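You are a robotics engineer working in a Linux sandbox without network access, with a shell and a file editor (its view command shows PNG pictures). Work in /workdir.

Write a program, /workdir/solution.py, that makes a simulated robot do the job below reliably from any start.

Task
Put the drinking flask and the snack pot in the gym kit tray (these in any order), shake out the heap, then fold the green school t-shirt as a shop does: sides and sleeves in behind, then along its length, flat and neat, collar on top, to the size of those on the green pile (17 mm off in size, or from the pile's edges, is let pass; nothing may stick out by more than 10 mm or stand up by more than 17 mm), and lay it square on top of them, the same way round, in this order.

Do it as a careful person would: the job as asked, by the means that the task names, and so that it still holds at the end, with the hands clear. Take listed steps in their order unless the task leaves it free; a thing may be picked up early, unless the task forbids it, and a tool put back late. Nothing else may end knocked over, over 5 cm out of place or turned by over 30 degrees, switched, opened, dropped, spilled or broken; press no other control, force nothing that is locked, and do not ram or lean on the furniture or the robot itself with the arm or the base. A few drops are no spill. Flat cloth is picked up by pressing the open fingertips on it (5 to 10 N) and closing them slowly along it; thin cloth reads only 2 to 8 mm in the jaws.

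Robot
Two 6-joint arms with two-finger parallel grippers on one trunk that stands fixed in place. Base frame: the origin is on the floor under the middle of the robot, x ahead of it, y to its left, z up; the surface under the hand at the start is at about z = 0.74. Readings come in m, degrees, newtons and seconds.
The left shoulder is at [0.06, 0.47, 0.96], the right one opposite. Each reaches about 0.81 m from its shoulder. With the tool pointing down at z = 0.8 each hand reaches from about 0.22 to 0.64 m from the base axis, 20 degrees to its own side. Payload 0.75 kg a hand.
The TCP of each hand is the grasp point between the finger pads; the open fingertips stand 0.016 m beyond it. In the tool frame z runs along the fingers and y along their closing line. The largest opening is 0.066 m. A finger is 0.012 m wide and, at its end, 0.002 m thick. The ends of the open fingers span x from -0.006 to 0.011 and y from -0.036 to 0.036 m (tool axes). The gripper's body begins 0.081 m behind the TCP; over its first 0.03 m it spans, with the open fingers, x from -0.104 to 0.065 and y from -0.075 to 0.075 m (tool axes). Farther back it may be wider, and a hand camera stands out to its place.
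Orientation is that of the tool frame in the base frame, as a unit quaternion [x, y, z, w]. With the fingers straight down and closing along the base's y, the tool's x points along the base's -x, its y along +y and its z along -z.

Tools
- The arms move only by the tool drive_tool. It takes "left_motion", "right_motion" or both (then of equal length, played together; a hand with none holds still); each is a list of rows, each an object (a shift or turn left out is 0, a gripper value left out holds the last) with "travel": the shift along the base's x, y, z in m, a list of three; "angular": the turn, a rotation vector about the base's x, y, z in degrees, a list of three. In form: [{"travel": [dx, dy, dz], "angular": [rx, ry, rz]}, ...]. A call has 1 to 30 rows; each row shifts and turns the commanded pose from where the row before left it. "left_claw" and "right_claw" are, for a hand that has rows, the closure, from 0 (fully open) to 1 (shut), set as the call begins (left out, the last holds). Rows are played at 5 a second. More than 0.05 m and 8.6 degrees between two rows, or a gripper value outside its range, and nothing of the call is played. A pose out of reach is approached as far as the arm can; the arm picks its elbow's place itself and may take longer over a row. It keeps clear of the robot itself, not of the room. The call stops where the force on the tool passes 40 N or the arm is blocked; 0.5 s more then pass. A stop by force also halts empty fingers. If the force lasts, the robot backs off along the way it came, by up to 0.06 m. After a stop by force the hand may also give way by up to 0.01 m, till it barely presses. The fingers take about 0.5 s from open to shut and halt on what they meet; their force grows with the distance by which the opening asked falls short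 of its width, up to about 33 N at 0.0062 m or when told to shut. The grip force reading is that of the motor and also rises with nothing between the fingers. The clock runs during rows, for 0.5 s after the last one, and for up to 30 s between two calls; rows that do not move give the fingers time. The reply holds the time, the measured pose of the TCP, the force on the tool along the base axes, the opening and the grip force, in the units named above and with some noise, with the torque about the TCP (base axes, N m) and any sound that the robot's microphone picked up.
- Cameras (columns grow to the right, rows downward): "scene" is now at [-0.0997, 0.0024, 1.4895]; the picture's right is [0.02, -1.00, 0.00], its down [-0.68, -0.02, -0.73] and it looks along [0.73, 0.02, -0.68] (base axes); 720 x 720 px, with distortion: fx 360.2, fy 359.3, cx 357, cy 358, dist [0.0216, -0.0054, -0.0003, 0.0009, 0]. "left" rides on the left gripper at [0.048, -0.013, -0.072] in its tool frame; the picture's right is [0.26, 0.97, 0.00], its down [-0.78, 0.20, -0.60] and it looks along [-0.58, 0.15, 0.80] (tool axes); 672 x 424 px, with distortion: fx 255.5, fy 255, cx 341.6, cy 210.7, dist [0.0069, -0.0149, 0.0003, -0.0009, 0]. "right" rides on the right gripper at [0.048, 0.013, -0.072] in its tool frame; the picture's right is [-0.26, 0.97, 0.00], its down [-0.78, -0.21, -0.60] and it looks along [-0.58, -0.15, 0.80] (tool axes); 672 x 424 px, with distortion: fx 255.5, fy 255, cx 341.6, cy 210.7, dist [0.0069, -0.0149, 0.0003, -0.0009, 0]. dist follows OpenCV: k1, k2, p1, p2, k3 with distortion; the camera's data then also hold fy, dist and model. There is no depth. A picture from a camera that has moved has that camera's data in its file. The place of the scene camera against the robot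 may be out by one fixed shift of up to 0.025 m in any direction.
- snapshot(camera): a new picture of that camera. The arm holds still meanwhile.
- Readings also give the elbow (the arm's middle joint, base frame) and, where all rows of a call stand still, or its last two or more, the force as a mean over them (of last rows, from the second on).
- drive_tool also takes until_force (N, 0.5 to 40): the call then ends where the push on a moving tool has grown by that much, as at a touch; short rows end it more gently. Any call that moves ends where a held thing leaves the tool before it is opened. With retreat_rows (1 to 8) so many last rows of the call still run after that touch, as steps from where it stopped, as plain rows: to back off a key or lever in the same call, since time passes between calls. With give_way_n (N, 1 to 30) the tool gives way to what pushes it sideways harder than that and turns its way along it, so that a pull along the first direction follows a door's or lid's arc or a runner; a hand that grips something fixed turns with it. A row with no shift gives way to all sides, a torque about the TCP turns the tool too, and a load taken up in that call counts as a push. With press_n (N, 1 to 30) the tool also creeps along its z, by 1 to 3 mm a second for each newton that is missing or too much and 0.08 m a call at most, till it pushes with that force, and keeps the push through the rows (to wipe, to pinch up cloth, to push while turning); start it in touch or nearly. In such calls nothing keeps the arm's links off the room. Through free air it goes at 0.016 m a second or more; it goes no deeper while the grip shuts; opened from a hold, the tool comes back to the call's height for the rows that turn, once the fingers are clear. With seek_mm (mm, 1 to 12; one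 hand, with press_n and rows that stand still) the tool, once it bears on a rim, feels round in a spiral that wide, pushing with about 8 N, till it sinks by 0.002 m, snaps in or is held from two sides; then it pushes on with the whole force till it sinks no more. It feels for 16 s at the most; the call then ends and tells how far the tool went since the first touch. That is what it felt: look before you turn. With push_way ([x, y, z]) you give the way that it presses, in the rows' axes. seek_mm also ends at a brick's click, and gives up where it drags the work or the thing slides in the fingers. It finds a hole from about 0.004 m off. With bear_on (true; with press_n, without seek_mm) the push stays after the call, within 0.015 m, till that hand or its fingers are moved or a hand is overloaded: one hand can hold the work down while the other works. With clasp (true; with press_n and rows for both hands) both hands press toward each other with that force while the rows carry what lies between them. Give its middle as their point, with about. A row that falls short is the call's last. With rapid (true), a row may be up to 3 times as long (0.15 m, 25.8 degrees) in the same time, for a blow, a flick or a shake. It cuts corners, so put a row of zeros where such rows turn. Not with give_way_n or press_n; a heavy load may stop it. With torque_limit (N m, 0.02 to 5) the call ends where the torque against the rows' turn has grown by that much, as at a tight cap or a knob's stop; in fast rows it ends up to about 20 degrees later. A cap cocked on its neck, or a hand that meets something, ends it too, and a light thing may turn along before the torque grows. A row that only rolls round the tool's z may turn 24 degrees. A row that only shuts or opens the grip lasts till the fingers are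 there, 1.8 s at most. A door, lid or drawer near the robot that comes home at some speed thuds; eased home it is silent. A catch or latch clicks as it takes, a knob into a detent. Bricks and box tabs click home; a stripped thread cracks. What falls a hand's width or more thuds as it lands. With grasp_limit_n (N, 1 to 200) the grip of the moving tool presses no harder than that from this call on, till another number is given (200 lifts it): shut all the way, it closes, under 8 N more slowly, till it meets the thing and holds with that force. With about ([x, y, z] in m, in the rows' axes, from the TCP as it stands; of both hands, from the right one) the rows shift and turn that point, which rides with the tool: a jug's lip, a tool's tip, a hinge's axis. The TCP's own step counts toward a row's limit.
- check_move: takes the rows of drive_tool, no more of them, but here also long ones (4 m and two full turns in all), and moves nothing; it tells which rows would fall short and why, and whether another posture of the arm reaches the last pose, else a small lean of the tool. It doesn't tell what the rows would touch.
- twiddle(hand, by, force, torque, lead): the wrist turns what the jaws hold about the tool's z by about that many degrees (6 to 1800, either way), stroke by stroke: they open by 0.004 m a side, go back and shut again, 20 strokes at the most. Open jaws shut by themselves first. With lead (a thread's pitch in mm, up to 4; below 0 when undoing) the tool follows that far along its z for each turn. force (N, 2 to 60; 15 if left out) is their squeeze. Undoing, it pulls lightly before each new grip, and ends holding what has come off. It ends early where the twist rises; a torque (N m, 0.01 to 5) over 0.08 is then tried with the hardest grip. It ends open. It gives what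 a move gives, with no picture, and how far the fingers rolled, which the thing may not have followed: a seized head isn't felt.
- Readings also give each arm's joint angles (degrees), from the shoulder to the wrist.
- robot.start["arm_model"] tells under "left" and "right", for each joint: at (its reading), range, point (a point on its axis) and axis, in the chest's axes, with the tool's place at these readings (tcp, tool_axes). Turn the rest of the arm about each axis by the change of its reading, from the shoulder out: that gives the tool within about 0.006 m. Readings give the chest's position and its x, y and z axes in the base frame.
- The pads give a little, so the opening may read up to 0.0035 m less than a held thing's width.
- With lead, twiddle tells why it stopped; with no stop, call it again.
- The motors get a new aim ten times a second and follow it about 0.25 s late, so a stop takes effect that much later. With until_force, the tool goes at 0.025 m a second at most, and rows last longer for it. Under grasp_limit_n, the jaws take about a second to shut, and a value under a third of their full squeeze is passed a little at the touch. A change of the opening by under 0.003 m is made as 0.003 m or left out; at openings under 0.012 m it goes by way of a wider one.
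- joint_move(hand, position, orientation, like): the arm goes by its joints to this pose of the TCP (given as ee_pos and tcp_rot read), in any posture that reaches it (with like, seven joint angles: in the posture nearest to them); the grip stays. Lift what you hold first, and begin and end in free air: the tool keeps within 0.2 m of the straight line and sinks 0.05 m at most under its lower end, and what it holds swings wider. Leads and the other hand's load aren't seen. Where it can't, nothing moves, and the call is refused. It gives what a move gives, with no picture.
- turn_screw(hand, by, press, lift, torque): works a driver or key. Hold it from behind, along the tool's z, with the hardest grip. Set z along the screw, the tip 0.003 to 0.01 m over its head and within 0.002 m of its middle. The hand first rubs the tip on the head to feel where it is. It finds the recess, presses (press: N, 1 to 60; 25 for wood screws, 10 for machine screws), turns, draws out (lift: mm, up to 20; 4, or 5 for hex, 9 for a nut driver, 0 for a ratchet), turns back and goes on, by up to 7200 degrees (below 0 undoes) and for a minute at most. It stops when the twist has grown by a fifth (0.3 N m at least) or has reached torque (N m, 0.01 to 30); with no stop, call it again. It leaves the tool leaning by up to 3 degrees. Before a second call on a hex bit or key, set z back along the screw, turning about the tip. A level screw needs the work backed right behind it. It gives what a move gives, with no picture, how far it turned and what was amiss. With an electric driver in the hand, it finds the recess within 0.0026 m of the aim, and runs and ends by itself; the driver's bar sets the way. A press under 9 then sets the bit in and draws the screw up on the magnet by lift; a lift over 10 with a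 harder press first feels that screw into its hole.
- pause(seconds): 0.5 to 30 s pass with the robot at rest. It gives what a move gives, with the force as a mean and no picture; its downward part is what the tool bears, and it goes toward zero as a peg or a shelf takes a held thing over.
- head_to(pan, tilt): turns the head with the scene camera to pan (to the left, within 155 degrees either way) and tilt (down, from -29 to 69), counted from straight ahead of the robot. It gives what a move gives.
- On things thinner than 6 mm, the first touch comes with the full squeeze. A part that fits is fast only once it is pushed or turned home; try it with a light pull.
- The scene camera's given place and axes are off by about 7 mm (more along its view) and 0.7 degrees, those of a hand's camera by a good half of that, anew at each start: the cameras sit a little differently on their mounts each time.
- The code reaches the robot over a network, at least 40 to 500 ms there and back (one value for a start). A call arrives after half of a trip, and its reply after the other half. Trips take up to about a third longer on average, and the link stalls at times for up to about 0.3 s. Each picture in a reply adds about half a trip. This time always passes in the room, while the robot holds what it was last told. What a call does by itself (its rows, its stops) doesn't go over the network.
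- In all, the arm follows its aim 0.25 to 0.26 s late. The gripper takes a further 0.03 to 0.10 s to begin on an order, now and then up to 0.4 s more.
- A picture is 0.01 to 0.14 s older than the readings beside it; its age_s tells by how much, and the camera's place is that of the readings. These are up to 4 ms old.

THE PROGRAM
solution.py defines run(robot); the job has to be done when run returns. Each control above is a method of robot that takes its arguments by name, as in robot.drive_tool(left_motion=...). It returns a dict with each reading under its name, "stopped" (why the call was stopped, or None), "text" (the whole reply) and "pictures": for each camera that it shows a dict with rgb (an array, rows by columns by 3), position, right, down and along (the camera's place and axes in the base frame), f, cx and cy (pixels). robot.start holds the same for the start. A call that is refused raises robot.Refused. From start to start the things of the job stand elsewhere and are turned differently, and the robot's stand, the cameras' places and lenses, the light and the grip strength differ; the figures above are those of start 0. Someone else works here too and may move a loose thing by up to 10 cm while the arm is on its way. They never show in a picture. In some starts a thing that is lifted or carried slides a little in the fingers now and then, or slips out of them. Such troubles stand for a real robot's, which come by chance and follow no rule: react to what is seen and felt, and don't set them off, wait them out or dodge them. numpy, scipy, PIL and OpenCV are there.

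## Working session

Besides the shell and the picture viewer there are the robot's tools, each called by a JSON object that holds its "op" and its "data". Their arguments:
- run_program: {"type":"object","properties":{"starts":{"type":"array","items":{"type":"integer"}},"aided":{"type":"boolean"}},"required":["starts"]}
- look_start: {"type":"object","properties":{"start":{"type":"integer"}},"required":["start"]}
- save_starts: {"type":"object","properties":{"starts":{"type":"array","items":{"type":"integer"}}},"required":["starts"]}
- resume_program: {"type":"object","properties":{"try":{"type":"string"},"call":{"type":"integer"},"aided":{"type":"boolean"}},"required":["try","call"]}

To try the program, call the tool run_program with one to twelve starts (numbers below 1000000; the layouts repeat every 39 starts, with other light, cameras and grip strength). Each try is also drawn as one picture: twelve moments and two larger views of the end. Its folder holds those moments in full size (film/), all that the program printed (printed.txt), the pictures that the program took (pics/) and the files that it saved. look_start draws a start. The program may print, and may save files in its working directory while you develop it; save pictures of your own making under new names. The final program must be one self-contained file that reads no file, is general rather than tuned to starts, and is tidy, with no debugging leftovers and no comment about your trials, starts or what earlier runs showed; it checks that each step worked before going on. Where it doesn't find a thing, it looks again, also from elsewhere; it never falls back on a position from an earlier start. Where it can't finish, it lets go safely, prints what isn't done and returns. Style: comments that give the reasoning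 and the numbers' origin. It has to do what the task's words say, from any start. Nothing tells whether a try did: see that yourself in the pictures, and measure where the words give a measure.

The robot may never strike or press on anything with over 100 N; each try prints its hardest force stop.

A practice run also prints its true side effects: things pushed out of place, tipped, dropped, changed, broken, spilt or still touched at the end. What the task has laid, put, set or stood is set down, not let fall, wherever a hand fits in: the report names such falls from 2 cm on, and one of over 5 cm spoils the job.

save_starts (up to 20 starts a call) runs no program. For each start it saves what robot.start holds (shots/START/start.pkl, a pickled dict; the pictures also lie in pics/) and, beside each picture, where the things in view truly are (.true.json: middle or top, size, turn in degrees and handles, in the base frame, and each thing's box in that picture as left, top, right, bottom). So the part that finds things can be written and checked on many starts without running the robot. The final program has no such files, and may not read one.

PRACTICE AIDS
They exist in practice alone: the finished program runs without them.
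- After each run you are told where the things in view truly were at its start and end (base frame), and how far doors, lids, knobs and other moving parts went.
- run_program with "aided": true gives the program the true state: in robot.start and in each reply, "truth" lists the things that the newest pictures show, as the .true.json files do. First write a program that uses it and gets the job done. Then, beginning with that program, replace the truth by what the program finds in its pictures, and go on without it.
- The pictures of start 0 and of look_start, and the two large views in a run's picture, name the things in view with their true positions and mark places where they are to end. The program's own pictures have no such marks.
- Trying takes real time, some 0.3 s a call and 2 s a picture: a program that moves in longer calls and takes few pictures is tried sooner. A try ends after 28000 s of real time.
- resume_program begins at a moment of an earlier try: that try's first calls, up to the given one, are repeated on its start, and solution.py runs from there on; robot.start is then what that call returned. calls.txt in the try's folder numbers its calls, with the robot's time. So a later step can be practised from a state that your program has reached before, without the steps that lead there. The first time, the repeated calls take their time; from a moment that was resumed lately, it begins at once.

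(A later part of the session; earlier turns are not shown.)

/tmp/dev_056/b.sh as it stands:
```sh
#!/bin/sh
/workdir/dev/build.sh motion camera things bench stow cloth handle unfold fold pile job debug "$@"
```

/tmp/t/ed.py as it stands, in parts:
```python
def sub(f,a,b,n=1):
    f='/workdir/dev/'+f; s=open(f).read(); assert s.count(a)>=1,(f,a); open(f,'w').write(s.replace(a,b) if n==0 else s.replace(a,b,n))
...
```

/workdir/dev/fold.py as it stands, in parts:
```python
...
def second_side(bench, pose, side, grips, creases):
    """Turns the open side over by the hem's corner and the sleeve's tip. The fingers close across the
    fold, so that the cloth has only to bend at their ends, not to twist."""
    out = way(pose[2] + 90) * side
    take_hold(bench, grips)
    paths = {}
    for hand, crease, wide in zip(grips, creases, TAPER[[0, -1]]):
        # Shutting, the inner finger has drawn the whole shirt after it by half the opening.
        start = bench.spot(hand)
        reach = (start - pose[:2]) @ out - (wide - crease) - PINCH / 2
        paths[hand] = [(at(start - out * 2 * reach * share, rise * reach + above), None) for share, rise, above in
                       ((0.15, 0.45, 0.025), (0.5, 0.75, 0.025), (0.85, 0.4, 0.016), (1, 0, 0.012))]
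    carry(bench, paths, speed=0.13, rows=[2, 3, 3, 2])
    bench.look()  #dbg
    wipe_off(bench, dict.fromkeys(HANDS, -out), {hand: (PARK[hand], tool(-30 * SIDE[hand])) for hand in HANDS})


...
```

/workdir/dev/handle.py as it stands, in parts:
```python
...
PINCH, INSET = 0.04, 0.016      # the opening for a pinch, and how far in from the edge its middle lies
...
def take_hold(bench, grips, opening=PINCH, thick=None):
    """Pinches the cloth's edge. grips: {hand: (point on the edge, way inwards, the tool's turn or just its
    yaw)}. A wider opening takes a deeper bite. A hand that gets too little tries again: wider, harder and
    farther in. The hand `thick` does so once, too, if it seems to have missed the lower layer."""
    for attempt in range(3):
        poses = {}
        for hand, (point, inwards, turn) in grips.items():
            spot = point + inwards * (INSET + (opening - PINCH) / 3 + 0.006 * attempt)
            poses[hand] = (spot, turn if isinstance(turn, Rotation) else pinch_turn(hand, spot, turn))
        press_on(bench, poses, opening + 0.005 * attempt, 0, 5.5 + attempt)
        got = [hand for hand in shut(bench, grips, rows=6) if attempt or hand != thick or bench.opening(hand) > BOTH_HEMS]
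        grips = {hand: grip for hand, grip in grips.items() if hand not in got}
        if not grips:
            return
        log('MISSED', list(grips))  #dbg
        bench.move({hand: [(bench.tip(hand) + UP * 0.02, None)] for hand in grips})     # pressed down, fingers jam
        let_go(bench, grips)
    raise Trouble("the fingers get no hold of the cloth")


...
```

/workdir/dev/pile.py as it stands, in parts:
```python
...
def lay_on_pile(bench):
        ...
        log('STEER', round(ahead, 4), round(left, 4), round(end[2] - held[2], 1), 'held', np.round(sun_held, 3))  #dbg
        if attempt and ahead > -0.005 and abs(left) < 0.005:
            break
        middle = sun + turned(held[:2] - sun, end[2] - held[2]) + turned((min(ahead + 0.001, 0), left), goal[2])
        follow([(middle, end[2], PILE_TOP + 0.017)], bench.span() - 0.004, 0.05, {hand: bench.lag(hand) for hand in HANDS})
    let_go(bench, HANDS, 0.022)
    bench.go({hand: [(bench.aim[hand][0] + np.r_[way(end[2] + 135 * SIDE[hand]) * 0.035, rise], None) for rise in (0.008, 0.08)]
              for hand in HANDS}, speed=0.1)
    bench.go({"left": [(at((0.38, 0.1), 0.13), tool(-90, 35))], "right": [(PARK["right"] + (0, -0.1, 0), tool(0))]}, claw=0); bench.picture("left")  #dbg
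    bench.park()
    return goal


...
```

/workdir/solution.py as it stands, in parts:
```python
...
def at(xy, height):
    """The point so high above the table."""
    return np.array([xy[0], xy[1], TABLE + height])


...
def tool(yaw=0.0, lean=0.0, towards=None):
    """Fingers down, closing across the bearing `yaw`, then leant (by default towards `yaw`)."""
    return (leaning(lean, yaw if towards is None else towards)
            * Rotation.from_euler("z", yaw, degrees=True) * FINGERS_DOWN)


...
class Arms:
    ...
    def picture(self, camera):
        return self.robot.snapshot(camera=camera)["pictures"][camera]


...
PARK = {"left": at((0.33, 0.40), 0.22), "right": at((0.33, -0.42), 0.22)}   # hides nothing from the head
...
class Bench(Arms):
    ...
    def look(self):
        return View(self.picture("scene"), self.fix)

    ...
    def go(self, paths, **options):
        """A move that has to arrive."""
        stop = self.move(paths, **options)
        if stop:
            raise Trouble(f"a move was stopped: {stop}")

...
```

```bash
cd /workdir/runs; for d in 057_* 058_*; do echo == $d; stat -c '%w %y' $d/log.txt; cut -c1-220 $d/log.txt; done
```

```text
== 057_start64
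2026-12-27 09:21:58.537012040 +0000 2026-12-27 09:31:39.321036537 +0000
resume at 225.0 ['arm_model', 'chest axes', 'chest position', 'clock']
[  28|226.2] fold_length  L [0.258 0.122 0.759] e=[-7  2 -1] l=16 F=[ 6 -8 -5] w=3.5 R [ 0.253 -0.032  0.754] e=[-3 -6 -6] l=17 F=[ 5 11 -5] w=4.3
[  46|228.1] fold_length  L [0.255 0.122 0.84 ] e=[-5  2  0] l=28 F=[ 6 -8 -3] w=3.4 R [ 0.248 -0.028  0.834] e=[-2 -3 -6] l=29 F=[ 5 10 -3] w=4.2
  pic 162_scene.png [[0.617, 0.052, 0.757], [0.597, 0.022, 0.746], [0.273, 0.092, 0.811], [0.298, -0.006, 0.805]] [0.233, 0.054, 0.849] open 0.45 top 0.86
HEM [ 0.607  0.019 -3.609] half 0.073
[  85|231.4] fold_length  L [0.635 0.085 0.761] e=[-13  -4  -4] l=45 F=[-13   4   6] w=3.4 R [ 0.631 -0.056  0.762] e=[-8  1 -3] l=46 F=[-10  -6   4] w=4.2
  pic 164_scene.png [[0.642, 0.048, 0.749], [0.621, 0.022, 0.744], [0.64, 0.055, 0.757], [0.599, -0.02, 0.749]] [0.648, 0.029, 0.788] open 0.24 top 0.798
SHORT 0.0087
[ 101|232.9] fold_length  L [0.648 0.085 0.761] e=[-14  -3  -4] l=45 F=[-13   5   5] w=3.4 R [ 0.644 -0.056  0.761] e=[-9  2 -4] l=46 F=[-15  -9   4] w=4.2
[ 112|234.3] grip         L [0.654 0.092 0.76 ] e=[-8  3 -3] l=45 F=[-14   7   5] w=16.4 R [ 0.649 -0.062  0.76 ] e=[-3 -5 -4] l=46 F=[-9 -7  4] w=16.2
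[ 123|237.9] wipe_off     L [0.328 0.4   0.967] e=[-2  0  7] l=2 F=[ 9 -2  1] w=16.4 R [ 0.33  -0.418  0.964] e=[0 2 4] l=1 F=[8 2 0] w=16.2
  pic 168_scene.png [[0.653, 0.047, 0.747], [0.633, 0.021, 0.745], [0.654, 0.053, 0.755], [0.61, -0.02, 0.749]] [0.694, 0.02, 0.742] open 0.28 top 0.772
  sun 0.8
PACKET [ 0.464  0.034 -7.677] 0.227 [0.178 0.176 0.176 0.177 0.176 0.175 0.184] sun [-0.107 -0.005] 2293 bulge 0.002
  pic 169_scene.png [[0.653, 0.047, 0.747], [0.633, 0.021, 0.745], [0.654, 0.053, 0.755], [0.61, -0.02, 0.749]] [0.694, 0.02, 0.742] open 0.28 top 0.772
  locate pile [ 0.373 -0.306 -0.175] q=0.57 err [-8.  9.]
  pic 170_scene.png [[0.653, 0.047, 0.747], [0.633, 0.021, 0.745], [0.654, 0.053, 0.755], [0.61, -0.02, 0.749]] [0.694, 0.02, 0.742] open 0.28 top 0.772
  sun 0.94
[ 133|243.3] push_pile    R [ 0.379 -0.432  0.764] e=[ 1 -1  9] l=26 F=[2 0 3] w=65.9
[ 136|246.1] press        R [ 0.378 -0.431  0.751] e=[ 0  0 -4] l=26 F=[ 1 -1  3] w=65.9
[ 143|250.3] push_pile    R [ 0.382 -0.316  0.764] e=[  4 -11   3] l=26 F=[-3 -8 10] w=65.9
[ 147|253.5] push_pile    R [ 0.329 -0.517  0.955] e=[-1  3 -5] l=2 F=[ 0  0 -6] w=65.9
  pic 176_scene.png [[0.653, 0.047, 0.747], [0.633, 0.021, 0.745], [0.654, 0.053, 0.755], [0.61, -0.02, 0.749]] [0.694, 0.02, 0.742] open 0.28 top 0.772
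  sun 0.94
SLID [ 0.378 -0.212 -0.996] to -0.212 home [ 0.373 -0.306 -0.175]
   shirt [0.576, 0.019, 0.752] [[0.469, -0.053, 0.748], [0.684, -0.079, 0.748], [0.685, 0.1, 0.752], [0.477, 0.111, 0.756]] 0.772
   pile [([0.384, -0.218, 0.778], -88.0), ([0.393, -0.226, 0.755], -89.0)]
  pic 177_scene.png [[0.653, 0.047, 0.747], [0.633, 0.021, 0.745], [0.654, 0.053, 0.755], [0.61, -0.02, 0.749]] [0.694, 0.02, 0.742] open 0.28 top 0.772
  sun 0.8
PACKET [ 0.464  0.034 -7.769] 0.227 [0.178 0.176 0.175 0.177 0.177 0.173 0.184] sun [-0.106 -0.005] 2323 bulge 0.002
  pic 178_scene.png [[0.653, 0.047, 0.747], [0.633, 0.021, 0.745], [0.654, 0.053, 0.755], [0.61, -0.02, 0.749]] [0.694, 0.02, 0.742] open 0.28 top 0.772
  sun 0.92
[ 163|259.7] press_on     L [0.492 0.106 0.776] e=[-5  4  6] l=12 F=[ 3 -1  3] w=60.3 R [ 0.475 -0.044  0.768] e=[-1 -1 -2] l=13 F=[2 3 5] w=60.1
[ 169|261.1] press_on     L [0.492 0.105 0.743] e=[-9  6  1] l=12 F=[-11   8   5] w=60.3 R [ 0.474 -0.044  0.746] e=[-4 -3 -5] l=13 F=[-11  -9   4] w=60.1
[ 183|262.9] press        L [0.493 0.104 0.743] e=[-8  5  1] l=12 F=[-16  12   9] w=61.0 R [ 0.476 -0.044  0.744] e=[-2 -2 -6] l=13 F=[-12 -11  11] w=60.3
[ 202|265.0] grip         L [0.493 0.097 0.744] e=[-9 -2  6] l=13 F=[-8  4  6] w=4.5 R [ 0.477 -0.038  0.747] e=[-1  3  7] l=14 F=[-6 -5  9] w=5.3
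END below [ 0.367 -0.211  1.216] goal [ 0.37  -0.219  1.216] end [ 0.302 -0.217  1.028] span 0.135 skew 1.3
[ 296|273.4] lay_on_pile  L [ 0.316 -0.146  0.797] e=[ -9   4 -15] l=28 F=[ 11 -23  -4] w=3.8 R [ 0.324 -0.292  0.813] e=[-4  2  1] l=22 F=[ 8  6 -4] w=4.8
  pic 186_scene.png [[0.475, -0.173, 0.796], [0.459, -0.203, 0.793], [0.464, -0.175, 0.803], [0.443, -0.25, 0.796]] [0.505, -0.199, 0.775] open 0.27 top 0.833
  sun 0.89
STEER -0.0276 0.0022 -2.0 held [ 0.077 -0.006]
[ 322|275.5] lay_on_pile  L [ 0.294 -0.143  0.803] e=[ -8   4 -17] l=28 F=[ 10 -21  -4] w=3.8 R [ 0.296 -0.287  0.807] e=[-3  0  3] l=22 F=[ 8  4 -2] w=4.8
  pic 188_scene.png [[0.452, -0.173, 0.796], [0.435, -0.202, 0.793], [0.441, -0.175, 0.803], [0.417, -0.249, 0.796]] [0.488, -0.2, 0.789] open 0.27 top 0.828
  sun 0.89
STEER -0.0031 -0.0002 0.3 held [ 0.078 -0.005]
[ 343|277.3] grip         L [ 0.294 -0.143  0.803] e=[ -8   5 -15] l=28 F=[  7 -14  -4] w=21.8 R [ 0.296 -0.288  0.806] e=[-3 -1  3] l=22 F=[ 4  1 -2] w=21.8
[ 358|279.2] lay_on_pile  L [ 0.27  -0.117  0.877] e=[ -6   6 -22] l=27 F=[ 1  0 -7] w=21.8 R [ 0.268 -0.314  0.881] e=[-7 -1 -2] l=22 F=[-1  0 -6] w=21.8
[ 365|283.4] lay_on_pile  L [0.373 0.101 0.865] e=[-7  1 -5] l=34 F=[ 8 -6 -4] w=65.9 R [ 0.327 -0.517  0.96 ] e=[-3  3  0] l=1 F=[-7  1 -4] w=65.9
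  pic 192_left.png
[ 374|287.2] park         L [0.321 0.4   0.96 ] e=[-9  0  0] l=1 F=[ 0  0 -6] w=65.9 R [ 0.326 -0.421  0.961] e=[-4 -1  1] l=0 F=[-6 -1 -3] w=65.9
  pic 194_scene.png [[0.452, -0.172, 0.796], [0.435, -0.202, 0.793], [0.441, -0.175, 0.803], [0.418, -0.249, 0.796]] [0.489, -0.2, 0.789] open 0.29 top 0.819
  sun 0.87
CHECK print 1545 [0.003 0.002] -0.1 beyond [-0.019 -0.013 -0.009 -0.002]
LAID shirt [0.373, -0.215, 0.799] [[0.269, -0.139, 0.806], [0.274, -0.301, 0.804], [0.488, -0.308, 0.794], [0.464, -0.116, 0.801]] 0.819
LAID pile [([0.383, -0.219, 0.777], -88.0), ([0.393, -0.227, 0.756], -89.0)]
[ 378|289.1] park         L [0.321 0.401 0.962] e=[-9  1  2] l=1 F=[ 0 -1 -4] w=65.9 R [ 0.327 -0.421  0.961] e=[-3 -1  1] l=0 F=[-5 -1 -1] w=65.9
  pic 196_scene.png [[0.452, -0.172, 0.796], [0.435, -0.202, 0.793], [0.441, -0.175, 0.803], [0.418, -0.249, 0.796]] [0.489, -0.2, 0.789] open 0.29 top 0.819
[ 384|292.3] press_on     R [ 0.377 -0.212  0.838] e=[-1  0  5] l=1 F=[2 2 4] w=50.0
[ 388|293.7] press_on     R [ 0.378 -0.212  0.811] e=[-1  0  5] l=1 F=[2 1 4] w=50.0
[ 403|295.5] press        R [ 0.377 -0.212  0.8  ] e=[-1  0 -6] l=1 F=[1 2 5] w=50.0
[ 424|297.4] grip         R [ 0.377 -0.213  0.798] e=[-1 -2  2] l=1 F=[3 0 3] w=4.8
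[ 484|304.2] fetch        R [0.417 0.077 0.793] e=[-3 -3 -7] l=23 F=[-11 -15   2] w=4.6
[ 495|305.6] park         L [0.323 0.401 0.964] e=[-7  1  4] l=1 F=[ 1  0 -2] w=65.9
[ 506|307.0] lay_aside    R [0.416 0.075 0.788] e=[-2 -3 -7] l=22 F=[-5 -8  3] w=4.6
[ 517|308.4] grip         R [0.415 0.075 0.785] e=[-2 -3 -9] l=22 F=[-5 -8  2] w=29.5
[ 532|312.1] park         L [0.323 0.4   0.964] e=[-7  0  4] l=1 F=[-1 -1 -1] w=65.9 R [ 0.33 -0.42  0.96] e=[0 0 0] l=0 F=[8 2 0] w=65.5
  pic 207_scene.png [[0.349, 0.053, 0.741], [0.422, 0.105, 0.748], [0.397, 0.097, 0.787], [0.362, 0.118, 0.745]] [0.495, 0.081, 0.748] open 0.18 top 0.819
  pic 208_scene.png [[0.349, 0.053, 0.741], [0.422, 0.105, 0.748], [0.397, 0.097, 0.787], [0.362, 0.118, 0.745]] [0.495, 0.081, 0.748] open 0.18 top 0.819
  locate pile [ 0.375 -0.217  1.306] q=0.61 err [-8.  2.]
  pic 209_scene.png [[0.349, 0.053, 0.741], [0.422, 0.105, 0.748], [0.397, 0.097, 0.787], [0.362, 0.118, 0.745]] [0.495, 0.081, 0.748] open 0.18 top 0.819
  sun 0.93
[ 543|318.1] push_pile    R [ 0.377 -0.093  0.753] e=[-3 -1 -2] l=25 F=[3 5 2] w=65.5
[ 552|320.9] press        R [ 0.376 -0.093  0.74 ] e=[ -3  -1 -15] l=24 F=[-1  0  9] w=65.1
[ 570|325.3] push_pile    R [ 0.373 -0.216  0.752] e=[-7 -2 -9] l=25 F=[ 9 11 -6] w=65.5
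[ 574|328.9] push_pile    R [ 0.329 -0.52   0.957] e=[-1  0 -3] l=1 F=[ 7 -1 -1] w=65.5
  pic 214_scene.png [[0.349, 0.053, 0.741], [0.422, 0.105, 0.748], [0.397, 0.097, 0.787], [0.362, 0.118, 0.745]] [0.495, 0.081, 0.748] open 0.18 top 0.819
  sun 0.93
SLID [ 0.372 -0.309 -6.514] to -0.306 home [ 0.373 -0.306 -0.175]
   shirt [0.39, 0.073, 0.77] [[0.292, 0.076, 0.754], [0.351, -0.026, 0.761], [0.497, 0.071, 0.748], [0.418, 0.174, 0.747]] 0.819
   pile [([0.382, -0.315, 0.777], -98.0), ([0.388, -0.328, 0.756], -98.0)]
  pic 215_scene.png [[0.349, 0.053, 0.741], [0.422, 0.105, 0.748], [0.397, 0.097, 0.787], [0.362, 0.118, 0.745]] [0.495, 0.081, 0.748] open 0.18 top 0.819
END shirt [0.39, 0.073, 0.77] [[0.292, 0.076, 0.754], [0.351, -0.026, 0.761], [0.497, 0.071, 0.748], [0.418, 0.174, 0.747]] 0.819
END pile [([0.382, -0.315, 0.777], -98.0), ([0.388, -0.328, 0.756], -98.0)]
  pic 216_scene.png [[0.349, 0.053, 0.741], [0.422, 0.105, 0.748], [0.397, 0.097, 0.787], [0.362, 0.118, 0.745]] [0.495, 0.081, 0.748] open 0.18 top 0.819
[array([0.34139657, 0.13914828])]
== 058_start36
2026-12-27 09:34:54.957044788 +0000 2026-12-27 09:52:14.541088636 +0000
resume at 139.6 ['arm_model', 'chest axes', 'chest position', 'clock']
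  pic 102_scene.png [[0.272, -0.12, 0.76], [0.555, -0.113, 0.742], [0.624, 0.223, 0.742], [0.379, 0.225, 0.75]] [0.384, 0.311, 0.742] open 0.86 top 0.762
FLAT False [0.393, -0.105, 91.616] astray 0.17 crease [0.136 0.132 0.129 0.123 0.12  0.118 0.117] print 1111
  edge -0.012
  edge -0.011
[ 815|143.5] press_on     R [ 0.467 -0.099  0.773] e=[-4 -4  3] l=1 F=[ 0 -1  4] w=49.7 L [0.479 0.285 0.772] e=[-4  5  2] l=2 F=[2 0 4] w=49.9
[ 817|144.8] press_on     R [ 0.468 -0.098  0.744] e=[-6 -7 -1] l=2 F=[-11 -10   3] w=49.7 L [0.478 0.281 0.745] e=[-9  7 -1] l=2 F=[-8  4  4] w=49.9
[ 826|146.5] press        R [ 0.471 -0.095  0.742] e=[-3 -3 -3] l=1 F=[-7 -7 10] w=49.5 L [0.482 0.279 0.743] e=[-5  5 -3] l=2 F=[-8  4 11] w=49.5
[ 837|148.5] grip         R [ 0.473 -0.095  0.741] e=[-1 -3  3] l=1 F=[-11 -10   7] w=2.3 L [0.484 0.279 0.742] e=[-3  5  4] l=1 F=[-6  4  8] w=3.9
MISSED ['right']
[ 843|149.4] take_hold    R [ 0.467 -0.1    0.744] e=[ -6  -5 -17] l=2 F=[14 12 -6] w=2.3
[ 850|150.7] grip         R [ 0.465 -0.101  0.744] e=[ -7  -6 -16] l=2 F=[15 13 -6] w=30.4
[ 869|152.5] press_on     R [ 0.466 -0.092  0.774] e=[-4 -3  4] l=1 F=[1 2 3] w=55.4
[ 889|153.8] press_on     R [ 0.467 -0.092  0.743] e=[-7 -5 -1] l=2 F=[-12 -10   5] w=55.2
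[ 913|155.5] press        R [ 0.47  -0.089  0.742] e=[-4 -2 -2] l=1 F=[-10 -10  10] w=55.0
[ 935|157.5] grip         R [ 0.472 -0.088  0.741] e=[-2 -2  4] l=1 F=[-3 -4  7] w=4.8
[ 966|160.5] lift         L [0.418 0.282 1.189] e=[ -2   0 -11] l=50 F=[ 2 -2 -3] w=3.9 R [ 0.42  -0.092  1.184] e=[  0   3 -16] l=50 F=[ 2  3 -4] w=4.1
[ 979|162.0] shake        L [0.415 0.283 1.2  ] e=[-5  1  0] l=51 F=[-5  1 -6] w=3.9 R [ 0.417 -0.094  1.194] e=[-3  1 -6] l=52 F=[-7 -7 -8] w=4.1
  pic 117_scene.png [[0.416, -0.128, 0.98], [0.442, -0.113, 1.142], [0.441, 0.224, 1.064], [0.391, 0.193, 0.876]] [0.436, 0.302, 1.109] open 0.13 top 1.206
  marks 1423
SAG 0.0 span 0.377
[1012|165.8] spread       L [0.277 0.282 0.755] e=[-3  4  3] l=1 F=[ 1 -1  3] w=3.7 R [ 0.277 -0.092  0.757] e=[-3 -1  5] l=1 F=[2 2 4] w=4.1
[1029|167.1] grip         L [0.275 0.282 0.754] e=[-5  4  3] l=1 F=[-1  2  1] w=15.6 R [ 0.276 -0.094  0.754] e=[-4 -3  4] l=1 F=[-1 -1  3] w=16.1
[1037|170.3] wipe_off     L [0.325 0.362 0.89 ] e=[-5  2  0] l=17 F=[ 7 -3  0] w=15.6 R [ 0.325 -0.32   0.889] e=[-5  0 -1] l=17 F=[ 8  4 -1] w=16.1
  pic 121_scene.png [[0.474, -0.132, 0.742], [0.343, -0.11, 0.746], [0.412, 0.228, 0.749], [0.586, 0.194, 0.744]] [0.357, 0.304, 0.742] open 0.72 top 0.76
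FLAT True [0.33, -0.115, 87.376] astray 0.08 crease [0.075 0.078 0.08  0.083 0.082 0.084 0.087] print 0
SIDE2 [-0.008 -0.147]
SIDE2 [ 0.31  -0.239]
OK
```

```bash
cd /workdir/dev; python3 - <<'E'
exec(open('/tmp/t/ed.py').read())
sub('handle.py','(INSET + (opening - PINCH) / 3 + 0.006 * attempt)','(INSET + (opening - PINCH) / 3 + 0.006 * attempt + 0.004 * (hand == thick))')
sub('handle.py','The hand `thick` does so once, too, if it seems to have missed the lower layer.','The hand `thick` bites deeper, and once more if it seems to have missed the lower layer.')
sub('fold.py','    bench.look()  #dbg\n','')
sub('pile.py','''    bench.go({"left": [(at((0.38, 0.1), 0.13), tool(-90, 35))], "right": [(PARK["right"] + (0, -0.1, 0), tool(0))]}, claw=0); bench.picture("left")  #dbg
''','')
E
./b.sh m1; cd /tmp/t; python3 dry7.py | grep '^ok\|^TRB\|^ERR' | cut -c1-3 | sort | uniq -c; grep -n '#dbg' /workdir/solution.py | grep -v '^[0-9]*: *log(' | cut -c1-170; cp -r /workdir/dev /tmp/dev_059
```

```text
      8 TRB
     28 ok 
1565:            pickle.dump(bench.pile, open('pile.pkl', 'wb'))  #dbg
1574:            if bench.reply['clock'] > 480: raise  #dbg
1587:            pickle.dump((bench.fix, bench.offset, bench.balance, bench.hand_balance, bench.mount), open('cal.pkl', 'wb'))  #dbg
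1596:    inspect(bench)  #dbg
```

{"op": "run_program", "data": {"starts": [100,101,102,103,104,105,106,107,108,109,110,111]}}

```text
start 100: the program ran to its end; ended at 322 s after 160 calls; force stops 0; side effects: none; picture: runs/059_start100/film.png
truly, at the start (base frame, m): drinking flask middle [0.654, -0.249, 0.797], turned -96.0 degrees; gym tray top [0.599, -0.371, 0.75], turned -96.0 degrees; snack pot middle [0.567, -0.24, 0.762], turned -96.0 degrees; green school t-shirt middle [0.46, 0.137, 0.774], its own corners (two of the hem, then the upper outer ends) [[0.453, 0.093, 0.741], [0.433, 0.143, 0.742], [0.451, 0.253, 0.741], [0.518, 0.097, 0.741]], the middle of its top edge [0.461, 0.167, 0.796], 18% lying open; folded green t-shirt middle [0.367, -0.299, 0.777], turned -95.0 degrees; folded green t-shirt middle [0.377, -0.3, 0.756], turned -97.0 degrees; pile board middle [0.467, -0.305, 0.743], turned -96.0 degrees; gym kit tray middle [0.599, -0.371, 0.761], turned -96.0 degrees
truly, at the end (base frame, m): drinking flask middle [0.635, -0.344, 0.801], turned -96.0 degrees; gym tray top [0.599, -0.371, 0.75], turned -96.0 degrees; snack pot middle [0.572, -0.375, 0.766], turned -93.0 degrees; green school t-shirt middle [0.351, -0.315, 0.799], its own corners (two of the hem, then the upper outer ends) [[0.44, -0.318, 0.799], [0.44, -0.343, 0.798], [0.365, -0.292, 0.801], [0.391, -0.352, 0.806]], the middle of its top edge [0.458, -0.319, 0.793], 27% lying open; folded green t-shirt middle [0.358, -0.3, 0.777], turned -90.0 degrees; folded green t-shirt middle [0.372, -0.295, 0.756], turned -92.0 degrees; pile board middle [0.467, -0.304, 0.743], turned -96.0 degrees; gym kit tray middle [0.599, -0.371, 0.761],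 turned -96.0 degrees
Done.

start 101: the program ran to its end; ended at 517 s after 285 calls; force stops 0; side effects: none; picture: runs/059_start101/film.png
truly, at the start (base frame, m): drinking flask middle [0.67, -0.241, 0.797], turned -93.0 degrees; gym tray top [0.622, -0.366, 0.75], turned -93.0 degrees; snack pot middle [0.582, -0.236, 0.762], turned -93.0 degrees; green school t-shirt middle [0.46, 0.163, 0.774], its own corners (two of the hem, then the upper outer ends) [[0.467, 0.207, 0.741], [0.487, 0.157, 0.742], [0.469, 0.047, 0.741], [0.402, 0.203, 0.741]], the middle of its top edge [0.459, 0.133, 0.796], 18% lying open; folded green t-shirt middle [0.387, -0.307, 0.777], turned -92.0 degrees; folded green t-shirt middle [0.397, -0.305, 0.756], turned -94.0 degrees; pile board middle [0.487, -0.307, 0.743], turned -93.0 degrees; gym kit tray middle [0.622, -0.366, 0.761], turned -93.0 degrees
truly, at the end (base frame, m): drinking flask middle [0.656, -0.333, 0.801], turned -93.0 degrees; gym tray top [0.622, -0.366, 0.75], turned -93.0 degrees; snack pot middle [0.591, -0.368, 0.766], turned -90.0 degrees; green school t-shirt middle [0.357, -0.298, 0.799], its own corners (two of the hem, then the upper outer ends) [[0.439, -0.303, 0.8], [0.432, -0.409, 0.785], [0.367, -0.297, 0.796], [0.399, -0.341, 0.804]], the middle of its top edge [0.463, -0.312, 0.789], 29% lying open; folded green t-shirt middle [0.366, -0.301, 0.777], turned -95.0 degrees; folded green t-shirt middle [0.382, -0.309, 0.756], turned -97.0 degrees; pile board middle [0.487, -0.307, 0.743], turned -93.0 degrees; gym kit tray middle [0.622, -0.366, 0.761], turned -93.0 degrees
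The fold has failed: the shirt does not lie square on the pile.
Done.

start 102: the program ran to its end; ended at 437 s after 226 calls; force stops 1, the hardest at 40 N; side effects: none; picture: runs/059_start102/film.png
truly, at the start (base frame, m): drinking flask middle [0.656, -0.233, 0.797], turned -88.0 degrees; gym tray top [0.619, -0.361, 0.75], turned -88.0 degrees; snack pot middle [0.568, -0.236, 0.762], turned -88.0 degrees; green school t-shirt middle [0.46, 0.163, 0.774], its own corners (two of the hem, then the upper outer ends) [[0.467, 0.207, 0.741], [0.487, 0.157, 0.742], [0.469, 0.048, 0.741], [0.402, 0.203, 0.741]], the middle of its top edge [0.459, 0.133, 0.796], 18% lying open; folded green t-shirt middle [0.379, -0.323, 0.777], turned -87.0 degrees; folded green t-shirt middle [0.391, -0.317, 0.756], turned -89.0 degrees; pile board middle [0.479, -0.314, 0.743], turned -88.0 degrees; gym kit tray middle [0.619, -0.361, 0.761], turned -88.0 degrees
truly, at the end (base frame, m): drinking flask middle [0.665, -0.348, 0.801], turned -84.0 degrees; gym tray top [0.627, -0.377, 0.75], turned -83.0 degrees; snack pot middle [0.602, -0.391, 0.766], turned -82.0 degrees; green school t-shirt middle [0.37, -0.333, 0.798], its own corners (two of the hem, then the upper outer ends) [[0.461, -0.319, 0.797], [0.458, -0.373, 0.794], [0.415, -0.288, 0.807], [0.38, -0.345, 0.792]], the middle of its top edge [0.478, -0.328, 0.791], 29% lying open; folded green t-shirt middle [0.372, -0.329, 0.777], turned -90.0 degrees; folded green t-shirt middle [0.391, -0.323, 0.756], turned -90.0 degrees; pile board middle [0.484, -0.342, 0.743], turned -83.0 degrees; gym kit tray middle [0.627, -0.377, 0.761], turned -83.0 degrees
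Done.

start 103: the program ran to its end; ended at 275 s after 154 calls; force stops 0; side effects: none; picture: runs/059_start103/film.png
truly, at the start (base frame, m): drinking flask middle [0.66, -0.23, 0.797], turned -89.0 degrees; gym tray top [0.62, -0.358, 0.75], turned -89.0 degrees; snack pot middle [0.572, -0.231, 0.762], turned -89.0 degrees; green school t-shirt middle [0.463, 0.159, 0.772], its own corners (two of the hem, then the upper outer ends) [[0.384, 0.155, 0.741], [0.456, 0.163, 0.741], [0.512, 0.061, 0.741], [0.408, 0.236, 0.741]], the middle of its top edge [0.547, 0.137, 0.745], 20% lying open; folded green t-shirt middle [0.381, -0.315, 0.777], turned -88.0 degrees; folded green t-shirt middle [0.391, -0.31, 0.756], turned -90.0 degrees; pile board middle [0.481, -0.308, 0.743], turned -89.0 degrees; gym kit tray middle [0.62, -0.358, 0.761], turned -89.0 degrees
truly, at the end (base frame, m): drinking flask middle [0.654, -0.33, 0.801], turned -89.0 degrees; gym tray top [0.618, -0.359, 0.75], turned -89.0 degrees; snack pot middle [0.593, -0.376, 0.766], turned -90.0 degrees; green school t-shirt middle [0.375, -0.312, 0.799], its own corners (two of the hem, then the upper outer ends) [[0.46, -0.285, 0.797], [0.447, -0.32, 0.793], [0.437, -0.278, 0.81], [0.39, -0.296, 0.794]], the middle of its top edge [0.483, -0.297, 0.789], 28% lying open; folded green t-shirt middle [0.376, -0.317, 0.777], turned -94.0 degrees; folded green t-shirt middle [0.392, -0.322, 0.756], turned -93.0 degrees; pile board middle [0.481, -0.308, 0.743], turned -89.0 degrees; gym kit tray middle [0.618, -0.359, 0.761], turned -89.0 degrees
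Done.

start 104: the program ran to its end; ended at 347 s after 184 calls; force stops 0; side effects: none; picture: runs/059_start104/film.png
truly, at the start (base frame, m): drinking flask middle [0.659, -0.213, 0.797], turned -88.0 degrees; gym tray top [0.622, -0.342, 0.75], turned -88.0 degrees; snack pot middle [0.571, -0.217, 0.762], turned -88.0 degrees; green school t-shirt middle [0.457, 0.141, 0.772], its own corners (two of the hem, then the upper outer ends) [[0.536, 0.146, 0.741], [0.464, 0.137, 0.741], [0.408, 0.239, 0.741], [0.512, 0.064, 0.741]], the middle of its top edge [0.373, 0.163, 0.745], 21% lying open; folded green t-shirt middle [0.382, -0.304, 0.777], turned -86.0 degrees; folded green t-shirt middle [0.394, -0.298, 0.756], turned -89.0 degrees; pile board middle [0.482, -0.295, 0.743], turned -88.0 degrees; gym kit tray middle [0.622, -0.342, 0.761], turned -88.0 degrees
truly, at the end (base frame, m): drinking flask middle [0.659, -0.32, 0.801], turned -96.0 degrees; gym tray top [0.622, -0.344, 0.75], turned -86.0 degrees; snack pot middle [0.598, -0.365, 0.766], turned -87.0 degrees; green school t-shirt middle [0.382, -0.313, 0.799], its own corners (two of the hem, then the upper outer ends) [[0.466, -0.288, 0.797], [0.459, -0.346, 0.796], [0.432, -0.279, 0.801], [0.415, -0.33, 0.793]], the middle of its top edge [0.492, -0.312, 0.789], 29% lying open; folded green t-shirt middle [0.389, -0.311, 0.777], turned -90.0 degrees; folded green t-shirt middle [0.398, -0.311, 0.756], turned -91.0 degrees; pile board middle [0.482, -0.295, 0.743], turned -88.0 degrees; gym kit tray middle [0.622, -0.344, 0.761], turned -86.0 degrees
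Done.

start 105: the program ran to its end; ended at 275 s after 141 calls; force stops 0; side effects: none; picture: runs/059_start105/film.png
truly, at the start (base frame, m): drinking flask middle [0.671, -0.224, 0.797], turned -91.0 degrees; gym tray top [0.628, -0.351, 0.75], turned -91.0 degrees; snack pot middle [0.583, -0.223, 0.762], turned -91.0 degrees; green school t-shirt middle [0.457, 0.141, 0.772], its own corners (two of the hem, then the upper outer ends) [[0.536, 0.146, 0.741], [0.464, 0.137, 0.741], [0.408, 0.239, 0.741], [0.512, 0.064, 0.741]], the middle of its top edge [0.373, 0.163, 0.745], 21% lying open; folded green t-shirt middle [0.39, -0.301, 0.777], turned -89.0 degrees; folded green t-shirt middle [0.4, -0.297, 0.756], turned -92.0 degrees; pile board middle [0.49, -0.297, 0.743], turned -91.0 degrees; gym kit tray middle [0.628, -0.351, 0.761], turned -91.0 degrees
truly, at the end (base frame, m): drinking flask middle [0.668, -0.32, 0.801], turned -90.0 degrees; gym tray top [0.627, -0.35, 0.75], turned -91.0 degrees; snack pot middle [0.605, -0.364, 0.766], turned -89.0 degrees; green school t-shirt middle [0.371, -0.295, 0.799], its own corners (two of the hem, then the upper outer ends) [[0.46, -0.301, 0.797], [0.463, -0.332, 0.797], [0.399, -0.271, 0.812], [0.367, -0.301, 0.792]], the middle of its top edge [0.474, -0.298, 0.794], 27% lying open; folded green t-shirt middle [0.384, -0.298, 0.777], turned -95.0 degrees; folded green t-shirt middle [0.394, -0.306, 0.756], turned -96.0 degrees; pile board middle [0.49, -0.297, 0.743], turned -91.0 degrees; gym kit tray middle [0.627, -0.35, 0.761], turned -91.0 degrees
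Done.

start 106: the program ran to its end; ended at 271 s after 153 calls; force stops 1, the hardest at 40 N; side effects: none; picture: runs/059_start106/film.png
truly, at the start (base frame, m): drinking flask middle [0.667, -0.251, 0.797], turned -94.0 degrees; gym tray top [0.616, -0.375, 0.75], turned -94.0 degrees; snack pot middle [0.579, -0.245, 0.762], turned -94.0 degrees; green school t-shirt middle [0.463, 0.159, 0.772], its own corners (two of the hem, then the upper outer ends) [[0.384, 0.155, 0.741], [0.456, 0.163, 0.741], [0.512, 0.061, 0.741], [0.408, 0.236, 0.741]], the middle of its top edge [0.547, 0.137, 0.745], 20% lying open; folded green t-shirt middle [0.382, -0.311, 0.777], turned -93.0 degrees; folded green t-shirt middle [0.392, -0.311, 0.756], turned -95.0 degrees; pile board middle [0.482, -0.313, 0.743], turned -94.0 degrees; gym kit tray middle [0.616, -0.375, 0.761], turned -94.0 degrees
truly, at the end (base frame, m): drinking flask middle [0.655, -0.353, 0.801], turned -94.0 degrees; gym tray top [0.616, -0.375, 0.75], turned -94.0 degrees; snack pot middle [0.594, -0.389, 0.766], turned -96.0 degrees; green school t-shirt middle [0.38, -0.305, 0.799], its own corners (two of the hem, then the upper outer ends) [[0.486, -0.268, 0.796], [0.462, -0.321, 0.793], [0.448, -0.28, 0.805], [0.386, -0.316, 0.8]], the middle of its top edge [0.487, -0.313, 0.791], 27% lying open; folded green t-shirt middle [0.389, -0.311, 0.777], turned -98.0 degrees; folded green t-shirt middle [0.398, -0.319, 0.756], turned -97.0 degrees; pile board middle [0.482, -0.313, 0.743], turned -94.0 degrees; gym kit tray middle [0.616, -0.375, 0.761], turned -94.0 degrees
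Done.

start 107: the program ran to its end; ended at 407 s after 207 calls; force stops 2, the hardest at 40 N; side effects: none; picture: runs/059_start107/film.png
truly, at the start (base frame, m): drinking flask middle [0.653, -0.224, 0.797], turned -88.0 degrees; gym tray top [0.616, -0.352, 0.75], turned -88.0 degrees; snack pot middle [0.565, -0.227, 0.762], turned -88.0 degrees; green school t-shirt middle [0.457, 0.141, 0.772], its own corners (two of the hem, then the upper outer ends) [[0.536, 0.146, 0.741], [0.464, 0.137, 0.741], [0.408, 0.239, 0.741], [0.512, 0.064, 0.741]], the middle of its top edge [0.373, 0.163, 0.745], 21% lying open; folded green t-shirt middle [0.376, -0.313, 0.777], turned -87.0 degrees; folded green t-shirt middle [0.388, -0.307, 0.756], turned -89.0 degrees; pile board middle [0.476, -0.305, 0.743], turned -88.0 degrees; gym kit tray middle [0.616, -0.352, 0.761], turned -88.0 degrees
truly, at the end (base frame, m): drinking flask middle [0.645, -0.319, 0.801], turned -88.0 degrees; gym tray top [0.615, -0.355, 0.75], turned -89.0 degrees; snack pot middle [0.58, -0.367, 0.766], turned -89.0 degrees; green school t-shirt middle [0.387, -0.328, 0.798], its own corners (two of the hem, then the upper outer ends) [[0.469, -0.315, 0.795], [0.481, -0.362, 0.799], [0.411, -0.312, 0.801], [0.444, -0.365, 0.803]], the middle of its top edge [0.494, -0.324, 0.79], 28% lying open; folded green t-shirt middle [0.38, -0.303, 0.777], turned -90.0 degrees; folded green t-shirt middle [0.396, -0.31, 0.756], turned -90.0 degrees; pile board middle [0.476, -0.307, 0.743], turned -88.0 degrees; gym kit tray middle [0.615, -0.355, 0.761], turned -89.0 degrees
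Done.

start 108: the program ran to its end; ended at 294 s after 155 calls; force stops 0; side effects: none; picture: runs/059_start108/film.png
truly, at the start (base frame, m): drinking flask middle [0.654, -0.227, 0.797], turned -92.0 degrees; gym tray top [0.608, -0.353, 0.75], turned -92.0 degrees; snack pot middle [0.566, -0.225, 0.762], turned -92.0 degrees; green school t-shirt middle [0.46, 0.163, 0.774], its own corners (two of the hem, then the upper outer ends) [[0.467, 0.207, 0.741], [0.487, 0.157, 0.742], [0.469, 0.048, 0.741], [0.402, 0.203, 0.741]], the middle of its top edge [0.459, 0.133, 0.796], 18% lying open; folded green t-shirt middle [0.372, -0.298, 0.777], turned -91.0 degrees; folded green t-shirt middle [0.382, -0.296, 0.756], turned -93.0 degrees; pile board middle [0.472, -0.297, 0.743], turned -92.0 degrees; gym kit tray middle [0.608, -0.353, 0.761], turned -92.0 degrees
truly, at the end (base frame, m): drinking flask middle [0.644, -0.32, 0.801], turned -92.0 degrees; gym tray top [0.608, -0.353, 0.75], turned -92.0 degrees; snack pot middle [0.586, -0.356, 0.766], turned -92.0 degrees; green school t-shirt middle [0.359, -0.3, 0.799], its own corners (two of the hem, then the upper outer ends) [[0.461, -0.275, 0.798], [0.435, -0.324, 0.799], [0.417, -0.266, 0.81], [0.363, -0.291, 0.797]], the middle of its top edge [0.465, -0.3, 0.799], 28% lying open; folded green t-shirt middle [0.359, -0.294, 0.777], turned -92.0 degrees; folded green t-shirt middle [0.376, -0.299, 0.756], turned -94.0 degrees; pile board middle [0.472, -0.297, 0.743], turned -92.0 degrees; gym kit tray middle [0.608, -0.353, 0.761], turned -92.0 degrees
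Done.

start 109: the program ran to its end; ended at 280 s after 163 calls; force stops 0; side effects: none; picture: runs/059_start109/film.png
truly, at the start (base frame, m): drinking flask middle [0.65, -0.219, 0.797], turned -87.0 degrees; gym tray top [0.615, -0.348, 0.75], turned -87.0 degrees; snack pot middle [0.562, -0.224, 0.762], turned -87.0 degrees; green school t-shirt middle [0.457, 0.141, 0.772], its own corners (two of the hem, then the upper outer ends) [[0.536, 0.145, 0.741], [0.464, 0.137, 0.741], [0.408, 0.239, 0.741], [0.512, 0.064, 0.741]], the middle of its top edge [0.373, 0.163, 0.745], 21% lying open; folded green t-shirt middle [0.374, -0.314, 0.777], turned -86.0 degrees; folded green t-shirt middle [0.386, -0.307, 0.756], turned -88.0 degrees; pile board middle [0.474, -0.304, 0.743], turned -87.0 degrees
truly, at the end (base frame, m): drinking flask middle [0.646, -0.317, 0.801], turned -87.0 degrees; gym tray top [0.614, -0.348, 0.75], turned -87.0 degrees; snack pot middle [0.585, -0.362, 0.766], turned -87.0 degrees; green school t-shirt middle [0.363, -0.313, 0.799], its own corners (two of the hem, then the upper outer ends) [[0.464, -0.306, 0.794], [0.463, -0.339, 0.797], [0.357, -0.283, 0.801], [0.408, -0.358, 0.803]], the middle of its top edge [0.469, -0.321, 0.795], 26% lying open; folded green t-shirt middle [0.37, -0.314, 0.777], turned -88.0 degrees; folded green t-shirt middle [0.383, -0.319, 0.756], turned -91.0 degrees; pile board middle [0.474, -0.304, 0.743], turned -87.0 degrees; gym kit tray middle [0.614, -0.348, 0.761], turned -87.0 degrees
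Done.

start 110: the program ran to its end; ended at 73 s after 58 calls; force stops 0; side effects: none; picture: runs/059_start110/film.png
truly, at the start (base frame, m): drinking flask middle [0.657, -0.247, 0.797], turned -93.0 degrees; gym tray top [0.609, -0.371, 0.75], turned -93.0 degrees; snack pot middle [0.569, -0.242, 0.762], turned -93.0 degrees; green school t-shirt middle [0.457, 0.141, 0.772], its own corners (two of the hem, then the upper outer ends) [[0.536, 0.146, 0.741], [0.464, 0.137, 0.741], [0.408, 0.239, 0.741], [0.512, 0.064, 0.741]], the middle of its top edge [0.373, 0.163, 0.745], 21% lying open; folded green t-shirt middle [0.373, -0.312, 0.777], turned -92.0 degrees; folded green t-shirt middle [0.383, -0.311, 0.756], turned -94.0 degrees; pile board middle [0.473, -0.313, 0.743], turned -93.0 degrees; gym kit tray middle [0.609, -0.371, 0.761], turned -93.0 degrees
truly, at the end (base frame, m): drinking flask middle [0.646, -0.345, 0.801], turned -93.0 degrees; gym tray top [0.609, -0.371, 0.75], turned -93.0 degrees; snack pot middle [0.586, -0.346, 0.766], turned -176.0 degrees; green school t-shirt middle [0.457, 0.141, 0.772], its own corners (two of the hem, then the upper outer ends) [[0.536, 0.146, 0.741], [0.464, 0.137, 0.741], [0.408, 0.239, 0.741], [0.512, 0.064, 0.741]], the middle of its top edge [0.373, 0.163, 0.745], 21% lying open; folded green t-shirt middle [0.373, -0.312, 0.777], turned -92.0 degrees; folded green t-shirt middle [0.383, -0.311, 0.756], turned -94.0 degrees; pile board middle [0.473, -0.313, 0.743], turned -93.0 degrees; gym kit tray middle [0.609, -0.371, 0.761], turned -93.0 degrees
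Stopped, as the tray is not to be seen. Not done: put the flask and the snack pot in the tray; shake out the shirt, fold it and lay it on the pile; push the pile back to its place.

start 111: the program ran to its end; ended at 260 s after 152 calls; force stops 0; side effects: none; picture: runs/059_start111/film.png
truly, at the start (base frame, m): drinking flask middle [0.663, -0.223, 0.797], turned -90.0 degrees; gym tray top [0.62, -0.349, 0.75], turned -90.0 degrees; snack pot middle [0.575, -0.222, 0.762], turned -90.0 degrees; green school t-shirt middle [0.463, 0.159, 0.772], its own corners (two of the hem, then the upper outer ends) [[0.384, 0.155, 0.741], [0.456, 0.163, 0.741], [0.512, 0.061, 0.741], [0.408, 0.236, 0.741]], the middle of its top edge [0.547, 0.137, 0.745], 20% lying open; folded green t-shirt middle [0.382, -0.3, 0.777], turned -89.0 degrees; folded green t-shirt middle [0.392, -0.297, 0.756], turned -92.0 degrees; pile board middle [0.483, -0.296, 0.743], turned -90.0 degrees; gym kit tray middle [0.62, -0.349, 0.761], turned -90.0 degrees
truly, at the end (base frame, m): drinking flask middle [0.665, -0.323, 0.801], turned -90.0 degrees; gym tray top [0.62, -0.349, 0.75], turned -90.0 degrees; snack pot middle [0.598, -0.362, 0.766], turned -91.0 degrees; green school t-shirt middle [0.37, -0.306, 0.799], its own corners (two of the hem, then the upper outer ends) [[0.454, -0.293, 0.796], [0.451, -0.317, 0.798], [0.423, -0.254, 0.808], [0.406, -0.335, 0.796]], the middle of its top edge [0.483, -0.315, 0.789], 28% lying open; folded green t-shirt middle [0.38, -0.303, 0.777], turned -93.0 degrees; folded green t-shirt middle [0.393, -0.307, 0.756], turned -94.0 degrees; pile board middle [0.483, -0.296, 0.743], turned -90.0 degrees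; gym kit tray middle [0.62, -0.349, 0.761], turned -90.0 degrees
Done.
```

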